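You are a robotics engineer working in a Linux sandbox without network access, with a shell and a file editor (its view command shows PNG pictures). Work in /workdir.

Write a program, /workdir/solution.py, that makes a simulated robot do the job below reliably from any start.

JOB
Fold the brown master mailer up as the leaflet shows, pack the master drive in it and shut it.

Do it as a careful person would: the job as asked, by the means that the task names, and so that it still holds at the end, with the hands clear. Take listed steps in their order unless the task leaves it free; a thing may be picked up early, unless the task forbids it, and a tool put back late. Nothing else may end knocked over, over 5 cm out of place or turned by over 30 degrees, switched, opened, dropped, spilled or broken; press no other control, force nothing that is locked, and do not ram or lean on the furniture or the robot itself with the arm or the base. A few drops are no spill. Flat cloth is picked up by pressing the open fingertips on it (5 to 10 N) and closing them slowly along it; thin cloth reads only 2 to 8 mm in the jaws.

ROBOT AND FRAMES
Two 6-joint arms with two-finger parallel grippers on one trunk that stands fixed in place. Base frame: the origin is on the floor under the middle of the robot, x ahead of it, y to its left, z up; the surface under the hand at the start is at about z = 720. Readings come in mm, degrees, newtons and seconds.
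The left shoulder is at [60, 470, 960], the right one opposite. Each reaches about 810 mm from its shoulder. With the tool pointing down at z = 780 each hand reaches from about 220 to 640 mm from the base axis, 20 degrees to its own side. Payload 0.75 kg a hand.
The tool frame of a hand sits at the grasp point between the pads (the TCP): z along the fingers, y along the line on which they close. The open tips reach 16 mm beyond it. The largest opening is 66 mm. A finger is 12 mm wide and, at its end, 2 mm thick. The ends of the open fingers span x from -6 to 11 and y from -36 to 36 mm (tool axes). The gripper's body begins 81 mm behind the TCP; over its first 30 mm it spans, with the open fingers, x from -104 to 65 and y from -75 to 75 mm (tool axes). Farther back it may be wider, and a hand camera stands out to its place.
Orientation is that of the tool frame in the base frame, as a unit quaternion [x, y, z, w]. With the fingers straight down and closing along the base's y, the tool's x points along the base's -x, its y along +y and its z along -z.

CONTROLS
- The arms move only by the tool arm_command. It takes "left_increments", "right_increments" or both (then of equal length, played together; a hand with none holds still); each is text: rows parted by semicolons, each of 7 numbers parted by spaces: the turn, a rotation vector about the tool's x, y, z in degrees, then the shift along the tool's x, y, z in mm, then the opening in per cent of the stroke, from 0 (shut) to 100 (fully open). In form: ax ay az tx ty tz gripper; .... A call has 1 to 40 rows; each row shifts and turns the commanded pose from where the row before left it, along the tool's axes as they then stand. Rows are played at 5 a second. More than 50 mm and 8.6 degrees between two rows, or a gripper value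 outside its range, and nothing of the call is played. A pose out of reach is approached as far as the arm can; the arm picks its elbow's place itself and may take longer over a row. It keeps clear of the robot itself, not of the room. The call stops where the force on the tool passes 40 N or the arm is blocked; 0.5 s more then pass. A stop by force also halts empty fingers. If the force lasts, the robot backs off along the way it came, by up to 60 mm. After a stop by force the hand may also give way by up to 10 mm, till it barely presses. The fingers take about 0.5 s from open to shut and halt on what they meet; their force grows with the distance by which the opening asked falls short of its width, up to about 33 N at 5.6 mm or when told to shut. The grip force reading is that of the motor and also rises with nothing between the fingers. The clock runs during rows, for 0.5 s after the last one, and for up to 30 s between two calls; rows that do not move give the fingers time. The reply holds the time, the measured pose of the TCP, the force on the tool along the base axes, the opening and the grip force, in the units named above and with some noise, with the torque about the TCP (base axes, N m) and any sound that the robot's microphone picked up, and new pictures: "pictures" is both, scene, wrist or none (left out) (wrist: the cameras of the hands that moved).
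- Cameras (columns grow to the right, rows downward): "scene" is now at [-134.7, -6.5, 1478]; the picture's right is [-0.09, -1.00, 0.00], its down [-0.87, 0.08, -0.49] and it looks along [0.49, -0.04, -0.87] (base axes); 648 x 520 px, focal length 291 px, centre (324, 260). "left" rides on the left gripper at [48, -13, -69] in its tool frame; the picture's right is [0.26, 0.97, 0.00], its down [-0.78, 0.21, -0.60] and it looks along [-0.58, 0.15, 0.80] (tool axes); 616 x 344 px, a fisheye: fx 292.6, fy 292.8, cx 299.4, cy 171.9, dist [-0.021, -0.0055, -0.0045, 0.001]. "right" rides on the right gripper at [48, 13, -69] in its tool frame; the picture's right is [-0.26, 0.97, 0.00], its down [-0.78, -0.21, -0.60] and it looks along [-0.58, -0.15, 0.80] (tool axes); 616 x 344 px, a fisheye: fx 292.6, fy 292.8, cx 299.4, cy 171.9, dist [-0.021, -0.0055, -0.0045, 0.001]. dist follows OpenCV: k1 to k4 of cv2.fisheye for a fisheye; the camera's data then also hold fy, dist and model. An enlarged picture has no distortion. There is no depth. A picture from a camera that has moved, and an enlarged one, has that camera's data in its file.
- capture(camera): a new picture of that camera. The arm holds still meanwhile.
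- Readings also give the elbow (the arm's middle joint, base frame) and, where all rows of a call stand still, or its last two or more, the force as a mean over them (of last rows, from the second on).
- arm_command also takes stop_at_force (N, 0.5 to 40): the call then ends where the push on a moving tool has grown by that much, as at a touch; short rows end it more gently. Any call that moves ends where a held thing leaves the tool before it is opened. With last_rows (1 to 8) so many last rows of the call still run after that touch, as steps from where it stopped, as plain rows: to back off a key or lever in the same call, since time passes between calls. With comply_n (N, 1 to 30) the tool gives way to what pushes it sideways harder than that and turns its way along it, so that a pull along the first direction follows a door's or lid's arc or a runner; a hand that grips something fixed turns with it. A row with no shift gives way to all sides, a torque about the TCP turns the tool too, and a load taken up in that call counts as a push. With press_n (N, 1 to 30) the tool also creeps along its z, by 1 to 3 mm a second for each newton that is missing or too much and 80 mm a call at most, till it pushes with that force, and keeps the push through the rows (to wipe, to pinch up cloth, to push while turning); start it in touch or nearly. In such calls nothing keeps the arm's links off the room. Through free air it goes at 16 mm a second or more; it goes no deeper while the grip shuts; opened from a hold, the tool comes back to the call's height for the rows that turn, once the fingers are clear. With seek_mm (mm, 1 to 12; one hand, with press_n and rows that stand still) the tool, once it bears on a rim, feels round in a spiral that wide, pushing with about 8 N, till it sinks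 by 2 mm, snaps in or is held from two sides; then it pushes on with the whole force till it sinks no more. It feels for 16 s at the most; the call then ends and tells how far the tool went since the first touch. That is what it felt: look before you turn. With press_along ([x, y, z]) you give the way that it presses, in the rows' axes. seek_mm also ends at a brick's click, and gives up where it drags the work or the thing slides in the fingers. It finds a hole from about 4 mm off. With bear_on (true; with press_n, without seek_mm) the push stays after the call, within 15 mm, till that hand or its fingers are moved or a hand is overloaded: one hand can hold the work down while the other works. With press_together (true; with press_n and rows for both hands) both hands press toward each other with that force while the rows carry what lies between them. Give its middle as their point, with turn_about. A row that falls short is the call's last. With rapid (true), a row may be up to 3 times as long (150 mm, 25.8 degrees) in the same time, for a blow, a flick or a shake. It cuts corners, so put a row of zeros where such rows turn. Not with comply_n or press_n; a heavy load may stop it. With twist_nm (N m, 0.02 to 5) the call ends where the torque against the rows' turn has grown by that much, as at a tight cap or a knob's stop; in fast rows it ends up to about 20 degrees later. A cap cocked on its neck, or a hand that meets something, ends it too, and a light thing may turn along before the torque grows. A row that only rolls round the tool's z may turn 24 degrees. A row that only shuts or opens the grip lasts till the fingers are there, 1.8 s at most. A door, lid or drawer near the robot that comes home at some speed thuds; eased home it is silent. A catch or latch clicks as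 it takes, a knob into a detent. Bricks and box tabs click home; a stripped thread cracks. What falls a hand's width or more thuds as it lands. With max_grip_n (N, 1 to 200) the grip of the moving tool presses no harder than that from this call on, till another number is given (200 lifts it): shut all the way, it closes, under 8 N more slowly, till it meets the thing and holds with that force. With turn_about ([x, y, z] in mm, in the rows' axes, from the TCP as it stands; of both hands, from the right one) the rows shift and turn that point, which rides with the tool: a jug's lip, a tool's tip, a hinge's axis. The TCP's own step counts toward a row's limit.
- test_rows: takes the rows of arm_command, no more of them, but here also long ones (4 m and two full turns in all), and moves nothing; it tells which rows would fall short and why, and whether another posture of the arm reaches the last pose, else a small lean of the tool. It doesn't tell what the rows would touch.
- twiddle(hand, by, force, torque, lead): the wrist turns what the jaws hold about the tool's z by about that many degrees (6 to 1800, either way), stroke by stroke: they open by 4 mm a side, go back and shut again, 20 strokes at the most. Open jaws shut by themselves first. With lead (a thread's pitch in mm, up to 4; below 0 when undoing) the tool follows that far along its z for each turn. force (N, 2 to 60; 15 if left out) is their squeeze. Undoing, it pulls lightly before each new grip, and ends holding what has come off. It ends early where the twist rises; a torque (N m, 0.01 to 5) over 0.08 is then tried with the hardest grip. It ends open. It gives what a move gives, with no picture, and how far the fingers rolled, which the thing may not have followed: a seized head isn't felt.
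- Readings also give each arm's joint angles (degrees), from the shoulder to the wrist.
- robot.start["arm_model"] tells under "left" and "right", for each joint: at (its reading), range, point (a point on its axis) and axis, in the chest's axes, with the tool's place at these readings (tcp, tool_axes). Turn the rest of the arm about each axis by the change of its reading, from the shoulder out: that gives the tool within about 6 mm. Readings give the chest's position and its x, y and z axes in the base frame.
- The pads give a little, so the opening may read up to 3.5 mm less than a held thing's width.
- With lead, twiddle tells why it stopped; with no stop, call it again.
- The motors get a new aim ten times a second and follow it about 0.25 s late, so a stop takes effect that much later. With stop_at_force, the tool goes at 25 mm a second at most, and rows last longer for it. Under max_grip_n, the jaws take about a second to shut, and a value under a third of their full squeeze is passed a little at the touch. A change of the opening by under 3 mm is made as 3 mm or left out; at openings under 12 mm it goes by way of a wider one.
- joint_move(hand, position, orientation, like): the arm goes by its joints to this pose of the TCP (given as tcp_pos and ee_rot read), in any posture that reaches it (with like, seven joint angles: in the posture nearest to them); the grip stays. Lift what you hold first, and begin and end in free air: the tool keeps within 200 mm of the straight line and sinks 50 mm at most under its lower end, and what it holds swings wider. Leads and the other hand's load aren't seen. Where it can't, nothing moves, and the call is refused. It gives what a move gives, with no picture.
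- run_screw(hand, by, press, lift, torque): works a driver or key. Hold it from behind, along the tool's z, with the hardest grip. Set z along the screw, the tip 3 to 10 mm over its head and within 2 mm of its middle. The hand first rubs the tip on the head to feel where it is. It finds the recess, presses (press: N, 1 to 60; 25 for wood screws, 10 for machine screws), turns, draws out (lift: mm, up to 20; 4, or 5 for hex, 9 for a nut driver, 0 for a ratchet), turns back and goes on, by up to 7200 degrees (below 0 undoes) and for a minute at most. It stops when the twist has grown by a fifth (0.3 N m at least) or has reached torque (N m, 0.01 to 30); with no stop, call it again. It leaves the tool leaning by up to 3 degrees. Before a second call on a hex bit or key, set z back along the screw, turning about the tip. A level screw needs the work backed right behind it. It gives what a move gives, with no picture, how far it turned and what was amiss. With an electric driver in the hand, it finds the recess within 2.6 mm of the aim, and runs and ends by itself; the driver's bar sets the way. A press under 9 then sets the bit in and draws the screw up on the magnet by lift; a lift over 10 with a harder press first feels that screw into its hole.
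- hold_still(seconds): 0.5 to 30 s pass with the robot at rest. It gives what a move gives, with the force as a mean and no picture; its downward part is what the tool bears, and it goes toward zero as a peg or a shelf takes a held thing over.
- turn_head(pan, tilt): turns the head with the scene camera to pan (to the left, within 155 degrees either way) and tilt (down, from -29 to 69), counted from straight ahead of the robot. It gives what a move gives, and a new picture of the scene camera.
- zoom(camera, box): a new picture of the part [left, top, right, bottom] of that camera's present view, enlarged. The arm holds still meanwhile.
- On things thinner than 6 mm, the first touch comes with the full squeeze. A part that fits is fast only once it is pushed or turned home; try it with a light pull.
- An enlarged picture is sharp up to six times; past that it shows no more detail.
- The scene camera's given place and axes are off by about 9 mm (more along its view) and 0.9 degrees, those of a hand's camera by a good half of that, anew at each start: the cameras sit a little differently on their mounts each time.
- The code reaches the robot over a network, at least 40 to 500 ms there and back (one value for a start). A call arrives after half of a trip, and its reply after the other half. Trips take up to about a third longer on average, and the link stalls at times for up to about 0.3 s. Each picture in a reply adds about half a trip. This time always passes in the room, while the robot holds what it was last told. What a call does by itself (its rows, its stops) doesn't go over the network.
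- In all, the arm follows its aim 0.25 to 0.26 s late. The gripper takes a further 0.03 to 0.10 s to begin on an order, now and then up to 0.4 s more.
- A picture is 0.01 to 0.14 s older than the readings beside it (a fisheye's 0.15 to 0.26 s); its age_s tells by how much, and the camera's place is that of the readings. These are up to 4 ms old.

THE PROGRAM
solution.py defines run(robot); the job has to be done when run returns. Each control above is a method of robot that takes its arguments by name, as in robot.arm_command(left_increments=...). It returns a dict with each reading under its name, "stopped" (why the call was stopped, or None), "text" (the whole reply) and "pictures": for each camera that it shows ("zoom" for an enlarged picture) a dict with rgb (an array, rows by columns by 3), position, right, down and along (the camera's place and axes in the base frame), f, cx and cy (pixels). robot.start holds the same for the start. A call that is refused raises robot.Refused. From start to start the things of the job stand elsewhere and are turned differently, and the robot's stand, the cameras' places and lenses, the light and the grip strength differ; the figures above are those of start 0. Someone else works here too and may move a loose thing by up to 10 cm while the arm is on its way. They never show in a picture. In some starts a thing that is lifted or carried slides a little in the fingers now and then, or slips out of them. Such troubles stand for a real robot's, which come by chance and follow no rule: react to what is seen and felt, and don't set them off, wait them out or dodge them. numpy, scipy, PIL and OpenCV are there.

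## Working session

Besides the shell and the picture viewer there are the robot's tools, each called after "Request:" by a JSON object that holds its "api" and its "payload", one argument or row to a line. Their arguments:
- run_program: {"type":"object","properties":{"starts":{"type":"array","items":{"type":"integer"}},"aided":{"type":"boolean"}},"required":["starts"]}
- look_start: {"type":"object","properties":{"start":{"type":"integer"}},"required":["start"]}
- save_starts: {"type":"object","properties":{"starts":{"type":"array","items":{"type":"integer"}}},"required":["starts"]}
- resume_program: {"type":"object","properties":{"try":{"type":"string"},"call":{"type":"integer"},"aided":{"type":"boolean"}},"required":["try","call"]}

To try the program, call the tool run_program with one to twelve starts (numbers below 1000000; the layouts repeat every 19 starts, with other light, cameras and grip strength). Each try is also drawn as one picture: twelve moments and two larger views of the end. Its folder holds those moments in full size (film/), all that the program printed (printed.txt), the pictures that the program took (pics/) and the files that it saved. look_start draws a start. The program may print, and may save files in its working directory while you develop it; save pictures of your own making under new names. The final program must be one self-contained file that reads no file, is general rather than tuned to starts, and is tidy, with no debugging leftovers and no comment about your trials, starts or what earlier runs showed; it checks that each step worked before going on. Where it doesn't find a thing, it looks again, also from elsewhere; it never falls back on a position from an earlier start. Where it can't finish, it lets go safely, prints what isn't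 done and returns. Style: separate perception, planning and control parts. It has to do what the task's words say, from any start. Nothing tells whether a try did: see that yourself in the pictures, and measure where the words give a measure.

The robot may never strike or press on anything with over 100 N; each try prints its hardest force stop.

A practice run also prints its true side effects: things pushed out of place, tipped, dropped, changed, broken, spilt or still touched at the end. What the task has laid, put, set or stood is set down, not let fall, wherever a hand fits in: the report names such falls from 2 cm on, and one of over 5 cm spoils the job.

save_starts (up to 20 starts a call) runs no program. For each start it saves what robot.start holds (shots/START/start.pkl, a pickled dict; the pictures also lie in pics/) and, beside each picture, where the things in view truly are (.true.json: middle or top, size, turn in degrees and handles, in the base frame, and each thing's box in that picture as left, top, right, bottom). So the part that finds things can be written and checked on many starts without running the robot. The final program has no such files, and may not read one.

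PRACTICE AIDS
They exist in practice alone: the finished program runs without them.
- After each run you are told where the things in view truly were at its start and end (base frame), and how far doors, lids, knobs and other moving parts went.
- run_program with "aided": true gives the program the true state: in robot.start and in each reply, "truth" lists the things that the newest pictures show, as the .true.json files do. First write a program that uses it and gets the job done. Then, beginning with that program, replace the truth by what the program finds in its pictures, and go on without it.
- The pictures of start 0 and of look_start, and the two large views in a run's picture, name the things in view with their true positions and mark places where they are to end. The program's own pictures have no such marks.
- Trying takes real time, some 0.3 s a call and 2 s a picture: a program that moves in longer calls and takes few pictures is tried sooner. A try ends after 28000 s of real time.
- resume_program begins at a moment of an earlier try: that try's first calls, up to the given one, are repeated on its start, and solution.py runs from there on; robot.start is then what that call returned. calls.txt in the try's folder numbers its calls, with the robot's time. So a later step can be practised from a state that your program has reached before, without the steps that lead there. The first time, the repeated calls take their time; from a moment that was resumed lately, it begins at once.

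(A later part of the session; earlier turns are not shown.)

```bash
cd /workdir; cat src/c_arm.py src/f_rig.py
```

```text
# ======================================================================
# The arms
# ======================================================================

HAND = {LEFT: "left", RIGHT: "right"}
TIP = np.array([3.0, 0.0, 16.0])
STROKE = 66.0
JOINTS = [0, 1, 3, 4, 5, 6]
STIFFNESS = np.radians([80, 265, 227, 60, 100, 30]) * 1000  # N mm per degree
BENCH = on_table(380, 30, -90)  # the middle of the space that both hands reach, with axes like the mailer's
PLATFORM = block((60, 178), (-380, 380), (760, 833))
HAND_BODY = [block((-27, 27), (-76, 76), (-102, -72)), block((-30, 30), (-30, 30), (-230, -100)),
             block((-115, -25), (-24, 24), (-144, -97)), block((25, 66), (-22, 22), (-93, -62))]
FINGER_SECTIONS = [(16, (-2, 8), (0, 1.5)), (-20, (-15, 15.3), (4, 18)), (-75, (-26, 35), (5, 32))]


def hand_solids(gap):
    """Convex parts of a hand in its tool frame; the first two are the fingertips."""
    return [np.vstack([block(xs, finger * (np.array(ys) + gap / 2), [z]) for z, xs, ys in FINGER_SECTIONS[i:i + 2]])
            for i in (0, 1) for finger in (1, -1)] + HAND_BODY


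class Kinematics:
    """Forward and inverse kinematics of one arm, from the robot's own arm model."""

    def __init__(self, model, chest):
        self.home = np.array(model["at"])[JOINTS]
        self.points = np.array(model["point"])[JOINTS] + chest
        self.axes = np.array([unit(model["axis"][j]) for j in JOINTS])
        self.limits = np.array(model["range"])[JOINTS]
        left, _, right = np.linalg.svd(np.array(model["tool_axes"]).T)
        self.tool = frame(left @ right, np.array(model["tcp"]) + chest)

    def corrected(self, offsets):
        """The same arm, with joints that truly stand by these angles beyond their readings."""
        arm = copy.copy(self)
        arm.home = self.home - offsets
        return arm

    def chain(self, q):
        """The tool's pose, and each joint's axis and a point on it."""
        pose, axes, points = np.eye(4), [], []
        for axis, point, angle in zip(self.axes, self.points, q - self.home):
            axes.append(pose[:3, :3] @ axis)
            points.append(apply(pose, point))
            pose = pose @ turn(axis, angle, point)
        return pose @ self.tool, np.array(axes), np.array(points)

    def solve(self, goal, q):
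        """Joint angles for a tool pose, next to q, and the distance by which they miss it."""
        q = np.array(q, float)
        for _ in range(60):
            pose, axes, points = self.chain(q)
            error = np.r_[goal[:3, 3] - pose[:3, 3], 200 * np.radians(rotvec(goal[:3, :3] @ pose[:3, :3].T))]
            if np.abs(error).max() < 0.01:
                break
            jacobian = np.vstack([np.cross(axes, pose[:3, 3] - points).T, 200 * axes.T])
            step = np.degrees(np.linalg.solve(jacobian.T @ jacobian + 4 * np.eye(6), jacobian.T @ error))
            q += step * min(1.0, 17 / np.abs(step).max())
        return q, np.abs(error).max()

    def follow(self, goal, q):
        """Joint angles for a tool pose, next to q, and whether the arm can take them."""
        q, miss = self.solve(goal, q)
        low, high = self.limits.T
        return q, miss < 0.5 and q[2] > 8 and (q > low + 2).all() and (q < high - 2).all()

    def posture(self, goal):
        """Joint angles for a tool pose with the wrist bent down, and whether the arm can take them."""
        for roll in (0, 120, -120):
            q = self.solve(goal, (40, 35, 85, 20, 65, roll))[0]
            q, fits = self.follow(goal, np.r_[q[:5], wrap(q[5])])
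            if fits and q[4] > 0:
                return q, True
        return q, False

    def droop(self, q):
        """Per joint: how far it sags under the arm's weight, and half the width of its friction band."""
        pose, axes, points = self.chain(q)
        mass = [0.7 * points[4] + 0.3 * pose[:3, 3] if j < 3 else pose[:3, 3] for j in range(6)]
        lever = np.array([cross(mass[j] - points[j], (0, 0, -1)) @ axes[j] for j in range(6)])
        sag = np.array([0, lever[1] / 453, lever[2] / 541, 0.04 + 0.0038 * lever[3], -0.03, 0.04])
        band = np.array([0.13, abs(lever[1]) / 579, abs(lever[2]) / 541, 0.32, 0.22, 0.22])
        return sag, band

    def give(self, q, force, at):
        """How far each joint gives way when a point of the tool pushes with this force."""
        pose, axes, points = self.chain(q)
        return np.cross(axes, apply(pose, at) - points) @ force / STIFFNESS



# ======================================================================
# Control: the arms
# ======================================================================


class Arm:
    """Turns waypoints into rows, making up for the joints' offsets, sag, friction and softness."""

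    def __init__(self, side, reading):
        self.name = HAND[side]
        self.nominal = Kinematics(reading["arm_model"][self.name], reading["chest position"][2] * UP)
        self.model = self.nominal
        self.rub = np.zeros(6)
        self.take_over(reading, STROKE)

    def joints(self, reading):
        pose = frame(Rotation.from_quat(reading[self.name + "_ee_rot"]).as_matrix(), reading[self.name + "_tcp_pos"])
        return self.nominal.solve(pose, np.array(reading[self.name + "_joint angles"])[JOINTS])[0]

    def take_over(self, reading, gap):
        """Go on from where the arm has come to rest; its commanded pose is not known."""
        self.q, self.command = self.joints(reading), None
        self.way = Way(self.model.chain(self.q)[0] @ shift(*TIP), gap)

    def correct(self, offsets):
        self.model = self.nominal.corrected(offsets)
        self.way.pose = self.model.chain(self.q)[0] @ shift(*self.way.contact)

    def solids(self, reading):
        """Convex parts that cover the hand and the forearm."""
        pose, _, points = self.model.chain(self.joints(reading))
        forearm = np.vstack([points[j] + block(*[(-40, 40)] * 3) for j in (2, 4)])
        return [apply(pose, part) for part in hand_solids(reading[self.name + "_opening"])] + [forearm]

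    def spread(self, ways, speed):
        """Fill in waypoints, one for each row."""
        filled, last = [], self.way
        for goal in ways:
            length = max(np.linalg.norm(goal.tip - last.tip), np.linalg.norm(goal.tcp[:3, 3] - last.tcp[:3, 3]) / 2)
            angle = np.linalg.norm(rotvec(last.pose[:3, :3].T @ goal.pose[:3, :3]))
            count = int(np.ceil(max(5 * length / speed, angle / 6.5, np.linalg.norm(goal.force - last.force) / 3,
                                    abs(goal.gap - last.gap) / 22, 0.5)))
            filled += [last.towards(goal, (i + 1) / count) for i in range(count)]
            last = goal
        return filled

    def swing(self, goal):
        """Waypoints of a move by the joints, for big turns of the wrist."""
        q, fits = self.model.posture(goal.tcp)
        require(fits, f"the {self.name} hand cannot reach {goal.tip.round()}")
        ways = []
        for part in steps(0, 1, 6 / max(6, np.abs(q - self.q).max()))[1:]:
            between = self.way.but().towards(goal, part)
            between.pose = self.model.chain(self.q + (q - self.q) * part)[0] @ shift(*between.contact)
            ways.append(between)
        return ways

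    def postures(self, ways):
        q = self.q
        for goal in ways:
            q, fits = self.model.follow(goal.tcp, q)
            require(fits, f"the {self.name} hand cannot reach {goal.tip.round()}")
            yield goal, q

    def rows(self, postures):
        rows = []
        for goal, q in postures:
            self.rub = np.clip(self.rub + (q - self.q) / 0.08, -1, 1)
            sag, band = self.model.droop(q)
            aim = self.nominal.chain(q - sag + band * self.rub + self.model.give(q, goal.force, goal.contact))[0]
            step = inverse(self.command) @ aim
            twist, move = at_most(rotvec(step[:3, :3]), 8.5), at_most(step[:3, 3], 49.5)
            rows.append([*twist, *move, np.clip(100 * goal.gap / STROKE, 0, 100)])
            self.q, self.way, self.command = q, goal, self.command @ frame(spin(twist), move)
        return [" ".join(f"{value:.4f}" for value in row) for row in rows]


class Rig:
    """Both arms. Waypoints are given in a work frame, mostly the mailer's."""

    def __init__(self, robot):
        self.robot, self.reading = robot, robot.start
        self.arms = {side: Arm(side, robot.start) for side in HAND}
        self.work = np.eye(4)

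    def anchor(self, side):
        """Make the commanded pose known, by a joint move to where the hand is."""
        arm = self.arms[side]
        pose = arm.nominal.chain(self.joints(side))[0]
        self.reading = self.robot.joint_move(
            hand=arm.name, position=pose[:3, 3].tolist(), like=self.reading[arm.name + "_joint angles"],
            orientation=Rotation.from_matrix(pose[:3, :3]).as_quat().tolist())
        arm.command = pose

    def joints(self, side):
        return self.arms[side].joints(self.reading)

    def solids(self):
        return [part for arm in self.arms.values() for part in arm.solids(self.reading)]

    def way(self, side):
        return self.arms[side].way.seen_from(inverse(self.work))

    def tip(self, side):
        arm = self.arms[side]
        return apply(inverse(self.work) @ arm.model.chain(self.joints(side))[0], arm.way.contact)

    def opening(self, side):
        return self.reading[HAND[side] + "_opening"]

    def heard(self, sound):
        return sound in self.reading["text"]

    def wait(self, seconds):
        self.reading = self.robot.hold_still(seconds=seconds)

    def local(self, ways):
        return [w.seen_from(inverse(self.work)) for w in ways]

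    def spread(self, side, ways, speed):
        return self.local(self.arms[side].spread([w.seen_from(self.work) for w in ways], speed))

    def go(self, side, *ways, speed=120):
        self.together({side: ways}, speed)

    def swing(self, goals):
        """Move by the joints, through free air."""
        self.together({side: self.local(self.arms[side].swing(goal.seen_from(self.work)))
                       for side, goal in goals.items()}, 200)

    def together(self, paths, speed=120):
        """Move along waypoints. Nothing moves unless all of them are within reach."""
        paths = {side: self.arms[side].spread([w.seen_from(self.work) for w in ways], speed)
                 for side, ways in paths.items()}
        count = max(map(len, paths.values()))
        paths = {side: list(self.arms[side].postures(ways + ways[-1:] * (count - len(ways))))
                 for side, ways in paths.items()}
        done = short_rows = 0
        while done < count:
            played, short = self.play({side: ways[done:done + 40] for side, ways in paths.items()})
            done, short_rows = done + played, short_rows + short
            require(short_rows < 5, "an arm cannot follow its path")

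    def play(self, paths):
        """One call. Gives the number of rows played, and whether the last of them fell short."""
        for side in paths:
            if self.arms[side].command is None:
                self.anchor(side)
        rows = {HAND[side] + "_increments": "; ".join(self.arms[side].rows(ways)) for side, ways in paths.items()}
        self.reading = self.robot.arm_command(pictures="none", **rows)
        short, stop = re.search(r"out of reach.*?row (\d+)", self.reading["text"]), self.reading["stopped"]
        for side in paths if short or stop else ():
            arm = self.arms[side]
            arm.take_over(self.reading, self.opening(side) if arm.way.gap else 0.0)
        require(not stop, f"a move was stopped ({stop})")
        return (int(short.group(1)), True) if short else (max(map(len, paths.values())), False)
```

```bash
cd /workdir; cat src/e_plan.py
```

```text
# ======================================================================
# Planning: fingertip paths in the mailer's frame
# ======================================================================


class Way:
    """A waypoint: a frame at the fingertip, the opening, which finger is meant and the force it is to exert."""

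    def __init__(self, pose, gap=0.0, offset=0.0, force=(0, 0, 0)):
        self.pose, self.gap, self.offset, self.force = pose, gap, offset, np.asarray(force, float)

    @property
    def tip(self):
        return self.pose[:3, 3]

    @property
    def contact(self):
        return TIP + (0, self.offset, 0)

    @property
    def tcp(self):
        return self.pose @ shift(*-self.contact)

    def seen_from(self, pose):
        return Way(pose @ self.pose, self.gap, self.offset, pose[:3, :3] @ self.force)

    def but(self, by=(0, 0, 0), back=0.0, gap=None, force=(0, 0, 0)):
        """The same waypoint, shifted, drawn back along the fingers or with another opening or force."""
        pose = shift(*by) @ self.pose @ shift(0, 0, -back)
        return Way(pose, self.gap if gap is None else gap, self.offset, force)

    def pressing(self, force):
        return self.but(force=-force * UP)

    def towards(self, other, part):
        rot = self.pose[:3, :3] @ spin(part * rotvec(self.pose[:3, :3].T @ other.pose[:3, :3]))
        mix = [a + (b - a) * part for a, b in ((self.tip, other.tip), (self.gap, other.gap),
                                               (self.offset, other.offset), (self.force, other.force))]
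        return Way(frame(rot, mix[0]), *mix[1:])


def way(side, tip, out=0.0, back=0.0, roll=0.0, gap=0.0, finger=(0, 0), force=(0, 0, 0)):
    """A waypoint for the hand of one side.

    The hand leans `out` to its own side and `back` towards the lid. At roll 0 the fingers close along u; roll 90
    turns the bulky side of the hand towards the other hand. `finger`, a direction, puts the fingertip
    on that side at `tip`, not the middle between the two.
    """
    along = -unit((side * np.tan(np.radians(out)), np.tan(np.radians(back)), 1))
    x = np.array([side * sind(roll), -cosd(roll), 0])
    x = unit(x - along * (x @ along))
    pose = frame(np.column_stack([x, cross(along, x), along]), tip)
    return Way(pose, gap, np.sign(pose[:2, 1] @ finger) * (gap / 2 + 1), force)


def blend(keys, at):
    """The row of a table at a value of its first column."""
    keys = np.array(keys, float)
    return [np.interp(at, keys[:, 0], column) for column in keys.T[1:]]


def on_card(side, u, v, out, back=0.0, roll=0.0):
    return way(side, (u, v, CARD + 0.5), out, back, roll)


def out_of_sight(side):
    return way(side, (side * 290, -70, 240), 15, 0, 0, STROKE).seen_from(BENCH)


def parked(side):
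    return way(side, (side * 190, -30, 130), 30)


def showing_fingers(side):
    """Postures that show the camera the fingertips, with each joint at a range of angles."""
    postures = [(130, -60, 100, 30, 10, -90), (110, 60, 55, 10, 10, -90), (130, -30, 100, 10, -20, -45),
                (130, -60, 90, 30, 10, 0), (130, -60, 100, 40, -10, 0), (110, 60, 100, 50, -10, 90),
                (110, 90, 80, 40, -10, 90), (120, 90, 70, 30, -10, 90)]
    return [way(side, (side * u, v, z), *lean, STROKE).seen_from(BENCH) for u, v, z, *lean in postures]


def is_free(model, spot):
    """Whether an arm reaches a waypoint of the base frame, clear of the platform and of what stands far back."""
    x, _, z = apply(spot.tcp, np.vstack(hand_solids(spot.gap))).T
    q, fits = model.posture(spot.tcp)
    return fits and q[2] > 45 and x.max() < 600 and not ((x < 184) & (z < 845)).any()


# ---- Laying the things out


def flat_place(pose):
    """Where the flat blank is worked on."""
    return on_table(310, np.clip(pose[1, 3], 20, 118), -90)


def plan_drag(models, start, goal):
    """For each hand, the path of a fingertip that presses on the flat blank and slides it to its goal."""
    poses = [part_way(start, goal, part) for part in steps(0, 1, 0.1)]
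    options = {}
    for side, model in models.items():
        paths = ([on_card(side, 0, 0, out).seen_from(on_table(*apply(pose, (side * u, v, 0))[:2], -90))
                  for pose in poses] for u, v in ((125, 0), (172, 0), (110, 80), (90, 172), (55, 0)) for out in (22, 36))
        options[side] = [path for path in paths if all(is_free(model, spot) for spot in path[::5])]

    def room(pair):
        return min(min(left.tip[1] - right.tip[1] for left, right in zip(*pair)), 200)

    pair = max(itertools.product(options[LEFT], options[RIGHT]), key=room, default=None)
    require(pair is not None and room(pair) > 130, "the hands cannot both reach the flat mailer")
    return dict(zip((LEFT, RIGHT), pair))


def dragging(path, force):
    """A fingertip's path, pressing down and pushing against the table's friction."""
    ahead = at_most((path[-1].tip - path[0].tip) / 20, 1)
    return [spot.but(force=force * (0.45 * ahead - UP)) for spot in path[1:]]


def is_aside(drive, start, goal, margin=0):
    """Whether the drive is out of the way of the blank, going from start to goal, and of the folding hands."""
    corners = apply(drive, block((-48, 0, 48), (-27, 27), [0]))
    u, v, _ = apply(inverse(goal), corners).T
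    if not (((u > 156 + margin) & (v > 138 + margin)) | (u > 350)).all():
        return False
    for part in steps(0, 1, 0.2):
        spots = apply(inverse(part_way(start, goal, part)), corners)[:, :2]
        if any(cv2.pointPolygonTest(np.float32(panel[3]), tuple(spot), True) > -9 - margin
               for panel in PANELS.values() for spot in spots):
            return False
    return True


def place_aside(start, goal):
    places = (goal @ shift(u, 182, 0) for u in range(220, 330, 10))
    place = next((pose for pose in places if is_aside(pose, start, goal, 12)), None)
    require(place is not None, "there is no free place for the drive")
    return place


def plan_carry(model, drive, goal):
    """Grips across the drive, the same at its place and at its goal (either way round), in the base frame."""
    turned = (np.eye(4), turn(UP, 180))
    for out, back in ((0, 0), (12, 0), (24, 0), (12, 12), (12, -12), (24, 20), (24, -20)):
        grip = way(RIGHT, (0, 0, 6 + 27 * abs(sind(back))), out, back, 90, STROKE)
        ends = [[spot for spot in (grip.seen_from(pose @ half) for half in turned)
                 if is_free(model, spot) and is_free(model, spot.but(by=70 * UP))] for pose in (drive, goal)]
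        pairs = list(itertools.product(*ends))
        if pairs:
            return min(pairs, key=lambda pair: sum(abs(model.posture(spot.tcp)[0][5] + 60) for spot in pair))
    raise Trouble("the drive is out of reach")


# ---- The back wall, raised by the left wing of the lid

WING = ("wing", LEFT)


def beside_wing(away, z, force=(0, 0, 0)):
    return way(LEFT, (-WING_EDGE - away, 176, z), 20, gap=STROKE, finger=(-1, 0), force=force)


def prying(floor, top, inset):
    """A fingertip on the table presses against the flat wing's edge and takes it up by friction."""
    span = WING_EDGE - WING_HINGE
    path = [beside_wing(-inset, floor, force) for force in ((2, 0, -4), (8.4, 0, -3), (14, 0, -1))]
    for angle in steps(2, top, 4):
        radius = span - inset - np.interp(angle, (28, 60), (0, 8))
        inwards, upwards = np.array([cosd(angle), 0, -sind(angle)]), np.array([sind(angle), 0, cosd(angle)])
        force = np.interp(angle, (10, 36, 60), (14, 6, 3)) * inwards + np.interp(angle, (0, 40), (0, 3)) * upwards
        path.append(beside_wing(radius * cosd(angle) - span, floor + radius * sind(angle), force))
    return path


def under_wing(u, z, out=54):
    return way(LEFT, (u, 142, z), out, 10, 180, STROKE, (-1, 0))


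def round_to_wing():
    """The hand turns round, so that its bulky side will stay on top, and comes down beside the wing."""
    return [way(LEFT, (-140, 176, 60), 20, gap=STROKE), way(LEFT, (-150, 170, 60), 25, 0, -90, STROKE),
            under_wing(-140, 40, 40), under_wing(-130, 12)]


def wing_pinch(back, lid=None, bend=None, push=0.0):
    """The hand that pinches the wing, at these angles of the back wall, the lid and the wing."""
    lid = min(10, back / 3) if lid is None else lid
    bend = np.interp(back, (0, 50, 90, 140), (38, 30, 0, -38)) if bend is None else bend
    pose = frame(np.array([[0, 0, 1], [-1, 0, 0], [0, -1, 0]]), (-88, 142, MID)) @ turn((0, 1, 0), 18) @ turn(UP, 180)
    return Way(pose, force=push * UP).seen_from(panel_pose(WING, {"back": back, "lid": lid, WING: bend}))


def tipped_forward(angle, pull=0.0):
    """The pinched blank, tipped over the crease of its front wall."""
    pinch = wing_pinch(86 - angle / 6, -8, 0).but(force=pull * UP)
    return pinch.seen_from(turn((1, 0, 0), angle, np.array([0, -HALF_WIDTH, MID])))


# ---- The front wall, the ears and the side walls


def before_front(z):
    return way(LEFT, (64, -120, z), 5, -14, -80, STROKE, (0, -1))


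def front_push(angle, force=0.0):
    pose = panel_pose("front", {"front": angle})
    radius, out, back, gap = blend([(8, 49, 5, -14, 66), (40, 44, 5, -14, 66), (58, 41, 5, -14, 66),
                                    (85, 38, 8, -17, 66), (110, 38, 10, -20, 59), (150, 38, 10, -22, 46)], angle)
    return way(LEFT, apply(pose, (64, -HALF_WIDTH - radius, -1)), out, back, -80, gap, (0, -1),
               (pose[:3, 2] + (0.4 * pose[1, 2], 0, 0)) * force)


def wall_grip(side, wall):
    """The way in to a grip that steadies the box: on its front wall, or on the side wall next to the hand."""
    if wall == "front":
        grip = way(side, (side * 40, -HALF_WIDTH, 34), 25, 0, -90, 40)
        return [grip.but(by=(side * 50, -10, 78)), grip.but(by=45 * UP), grip]
    grip = way(side, (side * 85, -5, 37), 0, -37, 0, 40)
    return [grip.but(by=(side * 60, 0, 40), back=60), grip.but(back=60), grip]


def ear_push(side, end, angle, z=27, radius=37):
    """The shut fingers behind an ear that is folded in by an angle."""
    radial = np.array([side * cosd(angle), -end * sind(angle)])
    normal = np.array([-side * sind(angle), -end * cosd(angle)])
    clearance = MID + np.hypot(2 * sind(angle), 6 * cosd(angle))
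    u, v = (side * EAR_HINGE, end * HALF_WIDTH) + radius * radial - clearance * normal
    back = np.interp(angle, (90, 165), (0, 16)) if end == FRONT else -np.interp(angle, (0, 55, 165), (0, 14, 16))
    return way(side, (u, v, z), 50, back)


def behind_lid(side, back, lid, u=96):
    return way(side, panel_point("lid", {"back": back, "lid": lid}, side * u, 165, -14), 55)


def tilted(grip, side, angle):
    """A grip on the box, after the box has been tilted to lift the flap of one side."""
    return grip.but(by=angle / 3 * UP).seen_from(turn((0, -side, 0), angle, np.array([-side * HALF_LENGTH, 0, 0])))


def at_flap(side, u, z):
    return way(side, (side * u, -8, z), 40)


def side_sweep(side):
    """One finger takes the side flap up and over, into the box; the other comes to stand outside the wall."""
    keys = [(0, 12, 10, 40, 0, 0, 1), (1, 27, 14, 30, 0, 0, 2), (2, 52, 20, 14, -8, 0, 3), (3, 80, 25, 5, -24, 0, 4),
            (4, 96, 32, 4, -26, 62, 5), (5, 96, 48, 5, -26, 62, 7), (6, 90, 65, 8, -26, 46, 7)]
    path = []
    for stage in steps(0, 6, 0.25):
        outer, roll, out, back, gap, force = blend(keys, stage)
        pose = panel_pose(("inner", side), {("outer", side): outer, ("top", side): roll, ("inner", side): roll})
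        if outer + 2 * roll < 95:
            tip = apply(pose, (side * SIDE_EDGE, -8, 0)) - 18 * UP
        else:
            tip = apply(pose, (side * (INNER_HINGE + 31), -8, -1))
        path.append(way(side, tip, out, back, 0, gap, (-side, 0), pose[:3, 2] * min(force, 7 if side == RIGHT else 4)))
    return path


def side_pinch(side, gap, z, out):
    return way(side, (side * (HALF_LENGTH + MID + 1), -8, z), out, -26, 0, gap, (side, 0))


# ---- The lid


def at_wing(side, angles, u, gap, fold=0.0):
    """Fingers astride the upright lid, at u beyond the crease of a wing, turned about that crease by `fold`."""
    upright = panel_pose("lid", angles) @ inverse(panel_pose("lid", {"back": 90}))
    spot = way(side, (side * (WING_HINGE + u), HALF_WIDTH, 123), 28, 0, 90, gap)
    return spot.seen_from(upright @ turn((0, 0, -side), fold, np.array([side * WING_HINGE, HALF_WIDTH, 0])))


def tuck_pinch(lid, tuck, gap=0.0):
    pose = panel_pose("tuck", {"back": 90, "lid": lid, "tuck": tuck}) @ inverse(panel_pose("tuck", {"back": 90}))
    return way(RIGHT, (12, HALF_WIDTH, WALL + MID + TUCK_HINGE - LID_HINGE + 20), 25, 0, 90, gap).seen_from(pose)


def lid_span(lid, tuck, on_tuck=33, on_lid=45, out=22, most_back=90, force=(0, 0, 0)):
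    """The front finger on the tuck flap, the rear one on the lid, at these distances from their crease."""
    angles = {"back": 90, "lid": lid, "tuck": tuck}
    front = panel_point("tuck", angles, 0, TUCK_HINGE + on_tuck)
    span = panel_point("lid", angles, 0, TUCK_HINGE - on_lid) - front
    back = min(most_back, -np.degrees(np.arctan2(span[2], span[1])))
    gap = min(np.interp(lid, (-35, 0, 20), (0, 30, STROKE)), np.linalg.norm(span) - 1)
    return way(RIGHT, front, out, back, 90, gap, (0, -1)).but(back=6 * sind(out), force=force)


def lowering_lid(lid, tuck):
    """The lid is brought forward by its tuck flap, which folds further on the way."""
    keys = [(-43, tuck, 22, 0, 47, -2), (-15, max(76, tuck), 24, 5, 44, 8), (10, max(84, tuck), 30, 22, 38, 24),
            (30, 88, 34, 35, 32, 24), (50, 90, 34, 45, 24, 24)]
    return [lid_span(angle, *blend(keys, angle), force=-UP) for angle in steps(lid, 50, 6)]


def behind_box(v, z, u=0.0):
    return way(LEFT, (u, HALF_WIDTH + v, z), 43, 24, 90)


def on_lid(lid, back, press=0.0):
    tip = panel_point("lid", {"back": 90, "lid": lid}, 0, TUCK_HINGE - 45, -2)
    return way(RIGHT, tip, 22, back, 90, STROKE, (0, 1)).pressing(press)
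```

```bash
cd /workdir; cat src/g_job.py
```

```text
# ======================================================================
# Control: the job
# ======================================================================


class Job:
    """Each step starts from what the camera shows and ends with a check, so that it can be tried again."""

    def __init__(self, robot):
        self.rig = Rig(robot)
        self.eyes = Eyes(robot, self.rig.solids)
        self.calibration = None
        self.flat_place = None
        self.grip = None

    def steps(self):
        return [
            ("finding the mailer and the hands", self.get_bearings),
            ("laying the blank out", self.lay_out),
            ("raising the back wall", self.back_wall),
            ("raising the front wall", self.front_wall),
            ("folding the left ears in", lambda: self.ears(LEFT)),
            ("folding the right ears in", lambda: self.ears(RIGHT)),
            ("rolling the right side wall in", lambda: self.side_wall(RIGHT)),
            ("rolling the left side wall in", lambda: self.side_wall(LEFT)),
            ("folding the left wing", lambda: self.wing(LEFT)),
            ("folding the right wing", lambda: self.wing(RIGHT)),
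            ("folding the tuck flap", self.tuck),
            ("packing the drive", self.pack),
            ("shutting the lid", self.shut),
        ]

    # ---- Shared moves

    def look(self, expected=None):
        self.eyes.look(expected)
        self.rig.work = self.eyes.pose

    def look_again(self):
        """Just before a touch: the mailer has to be where it was."""
        before = self.eyes.pose
        self.look()
        require(near(before, self.eyes.pose, 15, 8), "the mailer has moved")

    def angle(self, name):
        return self.eyes.angles[name]

    @property
    def lid(self):
        """The lid's angle from upright."""
        return self.angle("back") + self.angle("lid") - 90

    @property
    def models(self):
        return {side: arm.model for side, arm in self.rig.arms.items()}

    def withdraw(self, *sides):
        self.rig.work = np.eye(4)
        self.rig.swing({side: out_of_sight(side) for side in sides or HAND})
        if self.eyes.pose is not None:
            self.rig.work = self.eyes.pose

    def free_hands(self):
        """From anywhere: stop pressing, let go, draw back along the fingers and move away."""
        rig = self.rig
        self.grip = None
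        for side in HAND:
            here = rig.way(side).but()
            loose = here.but(gap=min(STROKE, max(here.gap, rig.opening(side) + 24))) if rig.opening(side) > 1 else here
            for path in ([here, loose, loose, loose.but(back=50)], [loose.but(by=(side * 60, 0, 60), back=50)]):
                try:
                    rig.go(side, *path, speed=60)
                except Trouble as trouble:
                    print(f"drawing back: {trouble}")
        self.withdraw()

    def hold(self, spot, side, force):
        self.rig.go(side, spot.but(by=18 * UP))
        self.rig.go(side, spot, spot.pressing(force), speed=30)

    def unhold(self, side):
        here = self.rig.way(side)
        self.rig.go(side, here.but(), here.but(by=5 * UP), here.but(by=20 * UP))

    def steady(self, side, wall="front"):
        """Have the box held by a wall."""
        rig = self.rig
        if self.grip == (side, wall):
            return
        self.let_go()
        far, close, grip = wall_grip(side, wall)
        rig.swing({side: far, -side: parked(-side)})
        self.look_again()
        rig.go(side, close, grip, grip.but(gap=0), grip.but(gap=0), grip.but(gap=0).pressing(5), speed=80)
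        self.grip = side, wall
        require(rig.opening(side) > 1, "the fingers missed the wall")
        self.look()

    def let_go(self):
        if self.grip:
            side = self.grip[0]
            here = self.rig.way(side).but()
            far, close, grip = wall_grip(*self.grip)
            self.grip = None
            self.rig.go(side, here, here.but(gap=36), here.but(gap=36),
                        *[here.but(by=spot.tip - grip.tip, gap=36) for spot in (close, far)])

    def slide(self, goal, *sides):
        """Slide the mailer to a place on the table, with the hands as they are on it."""
        held = {side: [self.rig.way(side).but()] for side in sides}
        self.rig.work = goal
        self.rig.together(held, speed=45)

    # ---- Finding and laying out

    def get_bearings(self):
        rig, eyes = self.rig, self.eyes
        self.withdraw()
        eyes.turn_head(4, 47)
        eyes.survey()
        self.calibration = Calibration({side: arm.nominal for side, arm in rig.arms.items()}, eyes.camera.pose)
        self.mount = eyes.mount
        rig.work = np.eye(4)
        for spots in zip(*map(showing_fingers, HAND)):
            rig.swing(dict(zip(HAND, spots)))
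            view = eyes.picture((spots[0].tip + spots[1].tip) / 2 + 15 * UP, 175)
            self.calibration.sights += [(side, rig.joints(side), view) for side in HAND]
        self.withdraw()
        self.calibration.fit(26)
        self.calibrate()
        eyes.note_clutter()

    def calibrate(self):
        fit = self.calibration
        require(fit.fit(7) >= 5, "the fingertips are not clearly seen")
        for side, arm in self.rig.arms.items():
            arm.correct(fit.offsets(fit.x, side))
        self.eyes.mount = self.mount
        self.eyes.move_camera(fit.camera_move(fit.x))
        self.look()

    def lay_out(self):
        """Put the drive aside if it is in the way, and slide the blank to where both hands can fold it."""
        rig, eyes = self.rig, self.eyes
        self.look()
        goal = self.flat_place = flat_place(eyes.pose)
        if not is_aside(eyes.find_drive(), eyes.pose, goal):
            self.carry_drive(place_aside(eyes.pose, goal))
            self.withdraw(RIGHT)
            require(is_aside(eyes.find_drive(), eyes.pose, goal), "the drive is still in the way")
        for _ in range(3):
            self.drag(goal)
            if near(goal, eyes.pose, 8, 3):
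                break
        require(near(goal, eyes.pose, 16, 6), "the blank does not follow the fingers")
        self.feel_card({side: on_card(side, side * 75, 172, 30) for side in HAND})
        rig.together({side: [rig.way(side).but(), rig.way(side).but(by=60 * UP)] for side in HAND})
        self.calibrate()

    def feel_card(self, spots):
        """Press on the flat blank, which also tells how high the fingertips truly are."""
        rig = self.rig
        rig.swing({side: spot.but(by=70 * UP) for side, spot in spots.items()})
        work = rig.work
        self.look_again()
        rig.work = work
        rig.together({side: [spot.but(by=15 * UP)] for side, spot in spots.items()})
        rig.together({side: [spot, spot.pressing(8), spot.pressing(8)] for side, spot in spots.items()}, speed=30)
        self.calibration.touches += [(side, rig.joints(side), TABLE_Z + CARD - 1) for side in spots]

    def drag(self, goal):
        rig = self.rig
        paths = plan_drag(self.models, self.eyes.pose, goal)
        rig.work = np.eye(4)
        self.feel_card({side: path[0] for side, path in paths.items()})
        paths = {side: [spot.but(by=(rig.tip(side)[2] - spot.tip[2]) * UP) for spot in path]
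                 for side, path in paths.items()}
        rig.together({side: dragging(path, 9) for side, path in paths.items()}, speed=60)
        rig.together({side: [path[-1].pressing(force) for force in (6, 4, 2, 1, 0)] + [path[-1].but(by=5 * UP)]
                      for side, path in paths.items()}, speed=20)
        rig.together({side: [path[-1].but(by=70 * UP)] for side, path in paths.items()})
        self.eyes.pose = goal
        self.look()

    def carry_drive(self, goal, route=()):
        """Carry the drive to a goal, low over the table; `route` holds the shifts from the goal to pass on the way."""
        rig, eyes = self.rig, self.eyes
        rig.work = np.eye(4)
        drive = eyes.find_drive()
        pick, place = plan_carry(self.models[RIGHT], drive, goal)
        rig.swing({RIGHT: pick.but(by=110 * UP)})
        rig.go(RIGHT, pick.but(by=45 * UP))
        seen = eyes.drive_near(drive)
        require(seen is not None and near(drive, seen, 4, 5), "the drive has moved")
        rig.go(RIGHT, pick, pick.but(gap=0), pick.but(gap=0), speed=60)
        require(46 < rig.opening(RIGHT) < 57, "the fingers missed the drive")
        pick, place = pick.but(gap=0), place.but(gap=0)
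        rig.go(RIGHT, pick.but(by=14 * UP), *[place.but(by=goal[:3, :3] @ by) for by in route], place.but(by=14 * UP),
               speed=100)
        rig.go(RIGHT, place, place.pressing(4), speed=20)
        rig.go(RIGHT, place.but(gap=61), place.but(gap=61), place.but(by=25 * UP, gap=61),
               place.but(by=62 * UP, gap=50), speed=80)
        rig.work = eyes.pose

    # ---- Folding the tray

    def back_wall(self):
        rig = self.rig
        self.look()
        if self.angle("back") < 20:
            if not near(self.flat_place, self.eyes.pose, 20, 8):
                self.lay_out()
            self.pry_wing()
            rig.go(LEFT, beside_wing(10, 25), *round_to_wing())
            self.unhold(RIGHT)
            self.hold(on_card(RIGHT, 62, -23, 42, -8, 90), RIGHT, 16)
            self.look()
            rig.go(LEFT, under_wing(-122, 3), under_wing(-96, 3), speed=40)
            pinch = wing_pinch(4, 3)
            rig.go(LEFT, *[rig.way(LEFT).towards(pinch, part) for part in steps(0.125, 1, 0.125)], pinch, pinch)
        else:
            pinch = wing_pinch(self.angle("back"), self.angle("lid"))
            rig.swing({LEFT: pinch.but(back=60, gap=STROKE), RIGHT: on_card(RIGHT, 62, -23, 42, -8, 90).but(by=90 * UP)})
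            self.look_again()
            self.hold(on_card(RIGHT, 62, -23, 42, -8, 90), RIGHT, 16)
            rig.go(LEFT, pinch.but(gap=STROKE), pinch, pinch, speed=60)
        require(rig.opening(LEFT) > 1, "the fingers missed the wing")
        rig.go(LEFT, *[wing_pinch(angle, push=2) for angle in steps(self.angle("back") + 8, 85, 7)],
               *[wing_pinch(angle, 0) for angle in steps(80, 50, 10)], speed=70)
        self.eyes.angles.update({"back": 47, "lid": 5, WING: 30})
        self.unhold(RIGHT)
        self.look()
        self.eyes.pose = shift(74, 0, 0) @ self.flat_place
        self.slide(self.eyes.pose, LEFT, RIGHT)
        self.look()
        self.crease_back()
        self.crease_front()

    def pry_wing(self):
        rig = self.rig
        holder = on_card(RIGHT, 58, 170, 40, -15, 90)
        rig.swing({LEFT: beside_wing(8, 100), RIGHT: holder.but(by=100 * UP)})
        self.look_again()
        self.hold(holder, RIGHT, 19)
        for _ in range(3):
            self.look()
            holder = rig.way(RIGHT)
            if self.angle(WING) < 18:
                rig.go(LEFT, beside_wing(7, 40), beside_wing(7, 15))
                rig.go(LEFT, beside_wing(7, 0), beside_wing(7, -1).pressing(5), speed=25)
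                floor = rig.tip(LEFT)[2]
                first = prying(floor, 32, 0.5)
                for path in (first + [first[-1].but(), beside_wing(3, 16), beside_wing(5, floor + 2)],
                             prying(floor, 54, 2)):
                    path = rig.spread(LEFT, path, 18)
                    rig.together({LEFT: path, RIGHT: [holder.but(force=holder.force - spot.force * (0.6, 0.6, 0))
                                                      for spot in path]})
                rig.go(LEFT, rig.way(LEFT).but(), beside_wing(14, 30))
                self.look({WING: 32})
            if self.angle(WING) >= 18:
                return
        raise Trouble("the wing does not lift")

    def crease_back(self):
        """Fold the back wall well past upright, so that it springs back to upright, and straighten the lid on it."""
        rig = self.rig
        self.hold(on_card(RIGHT, 76, -97, 42, -16), RIGHT, 24)
        rig.go(LEFT, *[wing_pinch(angle, 8, push=3.5) for angle in steps(60, 155, 7)], speed=70)
        rig.wait(8)
        rig.go(LEFT, *[wing_pinch(angle, 0) for angle in steps(155, 92, 10)],
               *[wing_pinch(92, -angle, 0, angle / 9) for angle in steps(0, 42, 7)], wing_pinch(86, -8, 0), speed=70)
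        self.eyes.angles.update({"back": 82, "lid": 0, WING: 2, ("back ear", LEFT): -12, ("back ear", RIGHT): -12})
        self.unhold(RIGHT)
        require(rig.opening(LEFT) > 1, "the wing slipped out of the fingers")
        self.look()

    def crease_front(self):
        """Tip the blank over the pinned front wall, which then stands off the table for a finger to get under."""
        rig = self.rig
        self.hold(on_card(RIGHT, 70, -72, 40, -16), RIGHT, 20)
        rig.go(LEFT, *[tipped_forward(angle, 3) for angle in steps(0, 60, 6)], speed=60)
        rig.wait(2)
        rig.go(LEFT, *[tipped_forward(angle) for angle in steps(60, 22, 8)], speed=80)
        rig.go(LEFT, tipped_forward(22).but(gap=40), tipped_forward(22).but(gap=40, back=50))
        here = rig.way(RIGHT)
        rig.go(RIGHT, here.but(), here.but(by=14 * UP), speed=12)
        rig.go(RIGHT, here.but(by=(10, 0, 50)), way(RIGHT, (135, -60, 70), 40, -10))
        self.look({"front": 20})
        require(self.angle("back") > 65, "the back wall does not stay up")
        require(self.angle("front") > 10, "the front wall does not lift")

    def front_wall(self):
        rig = self.rig
        holder = on_card(RIGHT, 110, 9, 40)
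        rig.swing({LEFT: way(LEFT, (-100, -50, 130), 10, -10, -80, STROKE), RIGHT: holder.but(by=(25, -30, 66))})
        self.look_again()
        self.hold(holder, RIGHT, 20)
        self.look()
        rig.go(LEFT, before_front(110).but(by=(0, 10, 0)), before_front(75), before_front(5), speed=160)
        rig.go(LEFT, *[front_push(angle, np.interp(angle, (8, 30, 120, 150), (0, 4, 6, 10)))
                       for angle in steps(8, 148, 8)], speed=40)
        rig.wait(8)
        rig.go(LEFT, *[front_push(angle, max(0, (angle - 90) / 9)) for angle in steps(145, 75, 10)],
               front_push(75).but(by=(0, -5, 60)), speed=60)
        self.unhold(RIGHT)
        rig.go(LEFT, rig.way(LEFT).but(by=(-170, 0, 30)), speed=200)
        self.look({"front": 87, ("front ear", LEFT): -11, ("front ear", RIGHT): -11})
        require(self.angle("front") > 70, "the front wall does not stay up")

    def ears(self, side):
        rig = self.rig
        self.steady(-side)
        for end in (FRONT, BACK):
            name = EAR[end], side
            if self.angle(name) > 60:
                continue
            rig.go(side, ear_push(side, end, -42, 75, 45), ear_push(side, end, -42, radius=42), speed=150)
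            last = ear_push(side, end, 168).but(force=(0, 3 * end, 0))
            rig.go(side, *[ear_push(side, end, angle) for angle in steps(-25, 160, 10)], last, last, last, speed=70)
            rig.go(side, *[ear_push(side, end, angle) for angle in steps(160, 70, 15)],
                   ear_push(side, end, 70, 70, 45), way(side, (side * 160, 0, 85), 50))
            if end == BACK:
                self.eyes.angles["back"] = min(self.angle("back"), 74)
            self.look({name: 83})
            require(self.angle(name) > 60, f"the {EAR[end]} does not stay in")

    def side_wall(self, side):
        rig = self.rig
        self.steady(-side)
        if self.angle("back") < 80:
            lid = self.angle("lid")
            rig.go(side, behind_lid(side, 85, lid, 160), behind_lid(side, 60, lid, 150), behind_lid(side, 60, lid),
                   speed=150)
            rig.go(side, behind_lid(side, 80, lid), behind_lid(side, 95, lid), speed=50)
            rig.go(side, behind_lid(side, 80, lid), behind_lid(side, 80, lid, 170), speed=150)
            self.look({"back": 88})
        held = rig.way(-side)
        rig.go(side, at_flap(side, SIDE_EDGE + 12, 70), at_flap(side, SIDE_EDGE + 12, 9))
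        rig.go(-side, tilted(held, side, 0), tilted(held, side, 10), speed=30)
        rig.go(side, at_flap(side, SIDE_EDGE - 18, 9), speed=60)
        rig.together({-side: rig.spread(-side, [tilted(held, side, 0), held], 12),
                      side: rig.spread(side, [at_flap(side, SIDE_EDGE - 20, 16)], 8)})
        rig.go(side, *side_sweep(side), speed=45)
        if side == RIGHT:
            self.eyes.pose = on_table(376, 40, -90)
            self.slide(self.eyes.pose, LEFT, RIGHT)
            rig.go(-side, rig.way(-side).pressing(5))
        rig.go(side, *[side_pinch(side, gap, z, 6) for gap, z in ((40, 30), (28, 31), (16, 32), (0, 32), (0, 32))],
               speed=20)
        clicked = rig.heard("click")
        for up, down in ((12, -14), (10, -18)):
            rig.go(side, *[side_pinch(side, 0, 31, up)] * 2, *[side_pinch(side, 0, 30, down)] * 2, speed=25)
            clicked = clicked or rig.heard("click")
            if clicked:
                break
        loose = rig.way(side).but(gap=30)
        rig.go(side, loose, loose, loose.but(back=60), loose.but(by=(side * 80, 0, 20), back=60), parked(side))
        self.look({(name, side): 90 for name in ("outer", "top", "inner")})
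        require(clicked, "the tabs have not clicked into their slots")

    # ---- The lid and the drive

    def wing(self, side):
        """Fold a wing by hand, then squeeze it flat against the lid so that it stays at a right angle."""
        rig = self.rig
        self.steady(-side, "front" if side == LEFT else "side")
        if side == RIGHT:
            self.eyes.pose = on_table(362, 30, -90)
            self.slide(self.eyes.pose, LEFT)
            rig.go(LEFT, rig.way(LEFT).pressing(5))
            self.look()
        name = "wing", side

        def at(u, gap, fold=0.0, back=0.0):
            return at_wing(side, self.eyes.angles, u, gap, fold).but(back=back)

        rig.swing({side: at(50, STROKE, back=60)})
        start = self.angle(name)
        if start < 46:
            rig.go(side, at(22, STROKE, start, 40), at(22, STROKE, start), at(22, 0, start), at(22, 0, start), speed=90)
            require(rig.opening(side) > 1, "the fingers missed the wing")
            rig.go(side, *[at(22, 0, angle) for angle in steps(start, 108, 8)], *[at(22, 0, 108)] * 8, speed=90)
            rig.go(side, *[at(22, 0, angle) for angle in steps(108, 60, 10)], at(22, 30, 60), at(22, 30, 60, 50),
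                   at(55, 56, back=60))
            self.look({name: 57})
        rig.go(side, at(45, 56))
        rig.go(side, at(10, 56), at(-14, 56), at(-22, 46), at(-24, 24), at(-24, 0), at(-24, 0), speed=40)
        rig.wait(2)
        rig.go(side, at(-24, STROKE), at(-24, STROKE), at(10, STROKE), at(55, STROKE, back=30), speed=60)
        self.look({name: 100})
        require(self.angle(name) > 80, "the wing does not stay folded")

    def tuck(self):
        rig = self.rig
        self.steady(LEFT, "side")
        lid, tuck = self.lid, self.angle("tuck")
        astride, pinch = tuck_pinch(lid, tuck, STROKE), tuck_pinch(lid, tuck)
        rig.swing({RIGHT: astride.but(by=(60, 0, 0), back=60)})
        rig.go(RIGHT, astride.but(back=50), astride, pinch, pinch, speed=80)
        require(rig.opening(RIGHT) > 1, "the fingers missed the tuck flap")
        rig.go(RIGHT, *[tuck_pinch(*blend([(0, lid, tuck), (1, -80, 120)], part)) for part in steps(0, 1, 0.08)],
               speed=70)
        rig.wait(4)
        loose = tuck_pinch(-45, 68, 40)
        rig.go(RIGHT, *[tuck_pinch(*blend([(0, -80, 120), (1, -45, 68)], part)) for part in steps(0, 1, 0.2)],
               loose, loose.but(back=60), speed=70)
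        rig.go(RIGHT, loose.but(by=(110, -30, 20), back=60))
        self.look({"lid": -43, "tuck": 67})
        require(self.angle("tuck") > 48, "the tuck flap does not stay folded")

    def pack(self):
        rig, eyes = self.rig, self.eyes
        self.let_go()
        self.withdraw()
        self.look()
        goal = eyes.pose @ shift(0, 2, CARD)
        self.carry_drive(goal, [(160, -6, 14), (160, -6, WALL + 10), (0, -6, WALL + 10), (0, 0, WALL - 5)])
        rig.go(RIGHT, way(RIGHT, (0, -20, 110), 25, 0, 90), way(RIGHT, (170, -20, 130), 30, 0, 90))
        eyes.drive_near(goal, CARD)

    def shut(self):
        rig = self.rig
        self.look()
        path = lowering_lid(self.lid, self.angle("tuck"))
        slope = self.lid + self.angle("tuck")
        ready = path[0].but(by=18 * np.array([0, cosd(slope), sind(slope)]))
        rig.swing({RIGHT: ready.but(by=(130, -40, 10))})
        rig.go(RIGHT, ready.but(by=(70, 0, 10)), ready)
        rig.go(RIGHT, *path, speed=50)
        rig.swing({LEFT: behind_box(15, 90, -170)})
        self.look({"lid": 45, "tuck": 93})
        rig.go(LEFT, behind_box(26, 70, -100), behind_box(26, 30), behind_box(24, 10))
        rig.go(LEFT, behind_box(12, 8), behind_box(12, 3), behind_box(12, 3).pressing(14), speed=25)
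        rig.go(RIGHT, *[lid_span(lid, tuck, force=(0, 4, -3)) for lid, tuck in [(52, 116)] * 5 + [(62, 116), (71, 114)]],
               speed=20)
        rig.go(RIGHT, on_lid(73, -4, 5), on_lid(80, 8, 7), on_lid(89, 10, 9), speed=20)
        rig.wait(4)
        rig.go(RIGHT, on_lid(90, 10).but(by=5 * UP), speed=20)
        here = rig.way(LEFT)
        rig.together({RIGHT: [on_lid(90, 10).but(by=70 * UP), on_lid(90, 0).but(by=(170, 0, 90))],
                      LEFT: [here.but(by=by) for by in ((0, 0, 0), (0, 15, 10), (0, 20, 80), (-170, 0, 110))]})
        rig.wait(5)
        self.look({"lid": 90, "tuck": 90})
        require(self.lid > 80, "the lid does not stay shut")


def attempt(job, name, step, refusal):
    for _ in range(3):
        try:
            step()
            return True
        except (Trouble, refusal) as trouble:
            print(f"{name}: {trouble}")
            job.free_hands()
    return False


def run(robot):
    job = Job(robot)
    steps = job.steps()
    for done, (name, step) in enumerate(steps):
        if not attempt(job, name, step, robot.Refused):
            print("Not done: " + ", ".join(name for name, _ in steps[done:]))
            return
    print("The mailer is folded, packed and shut.")
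```

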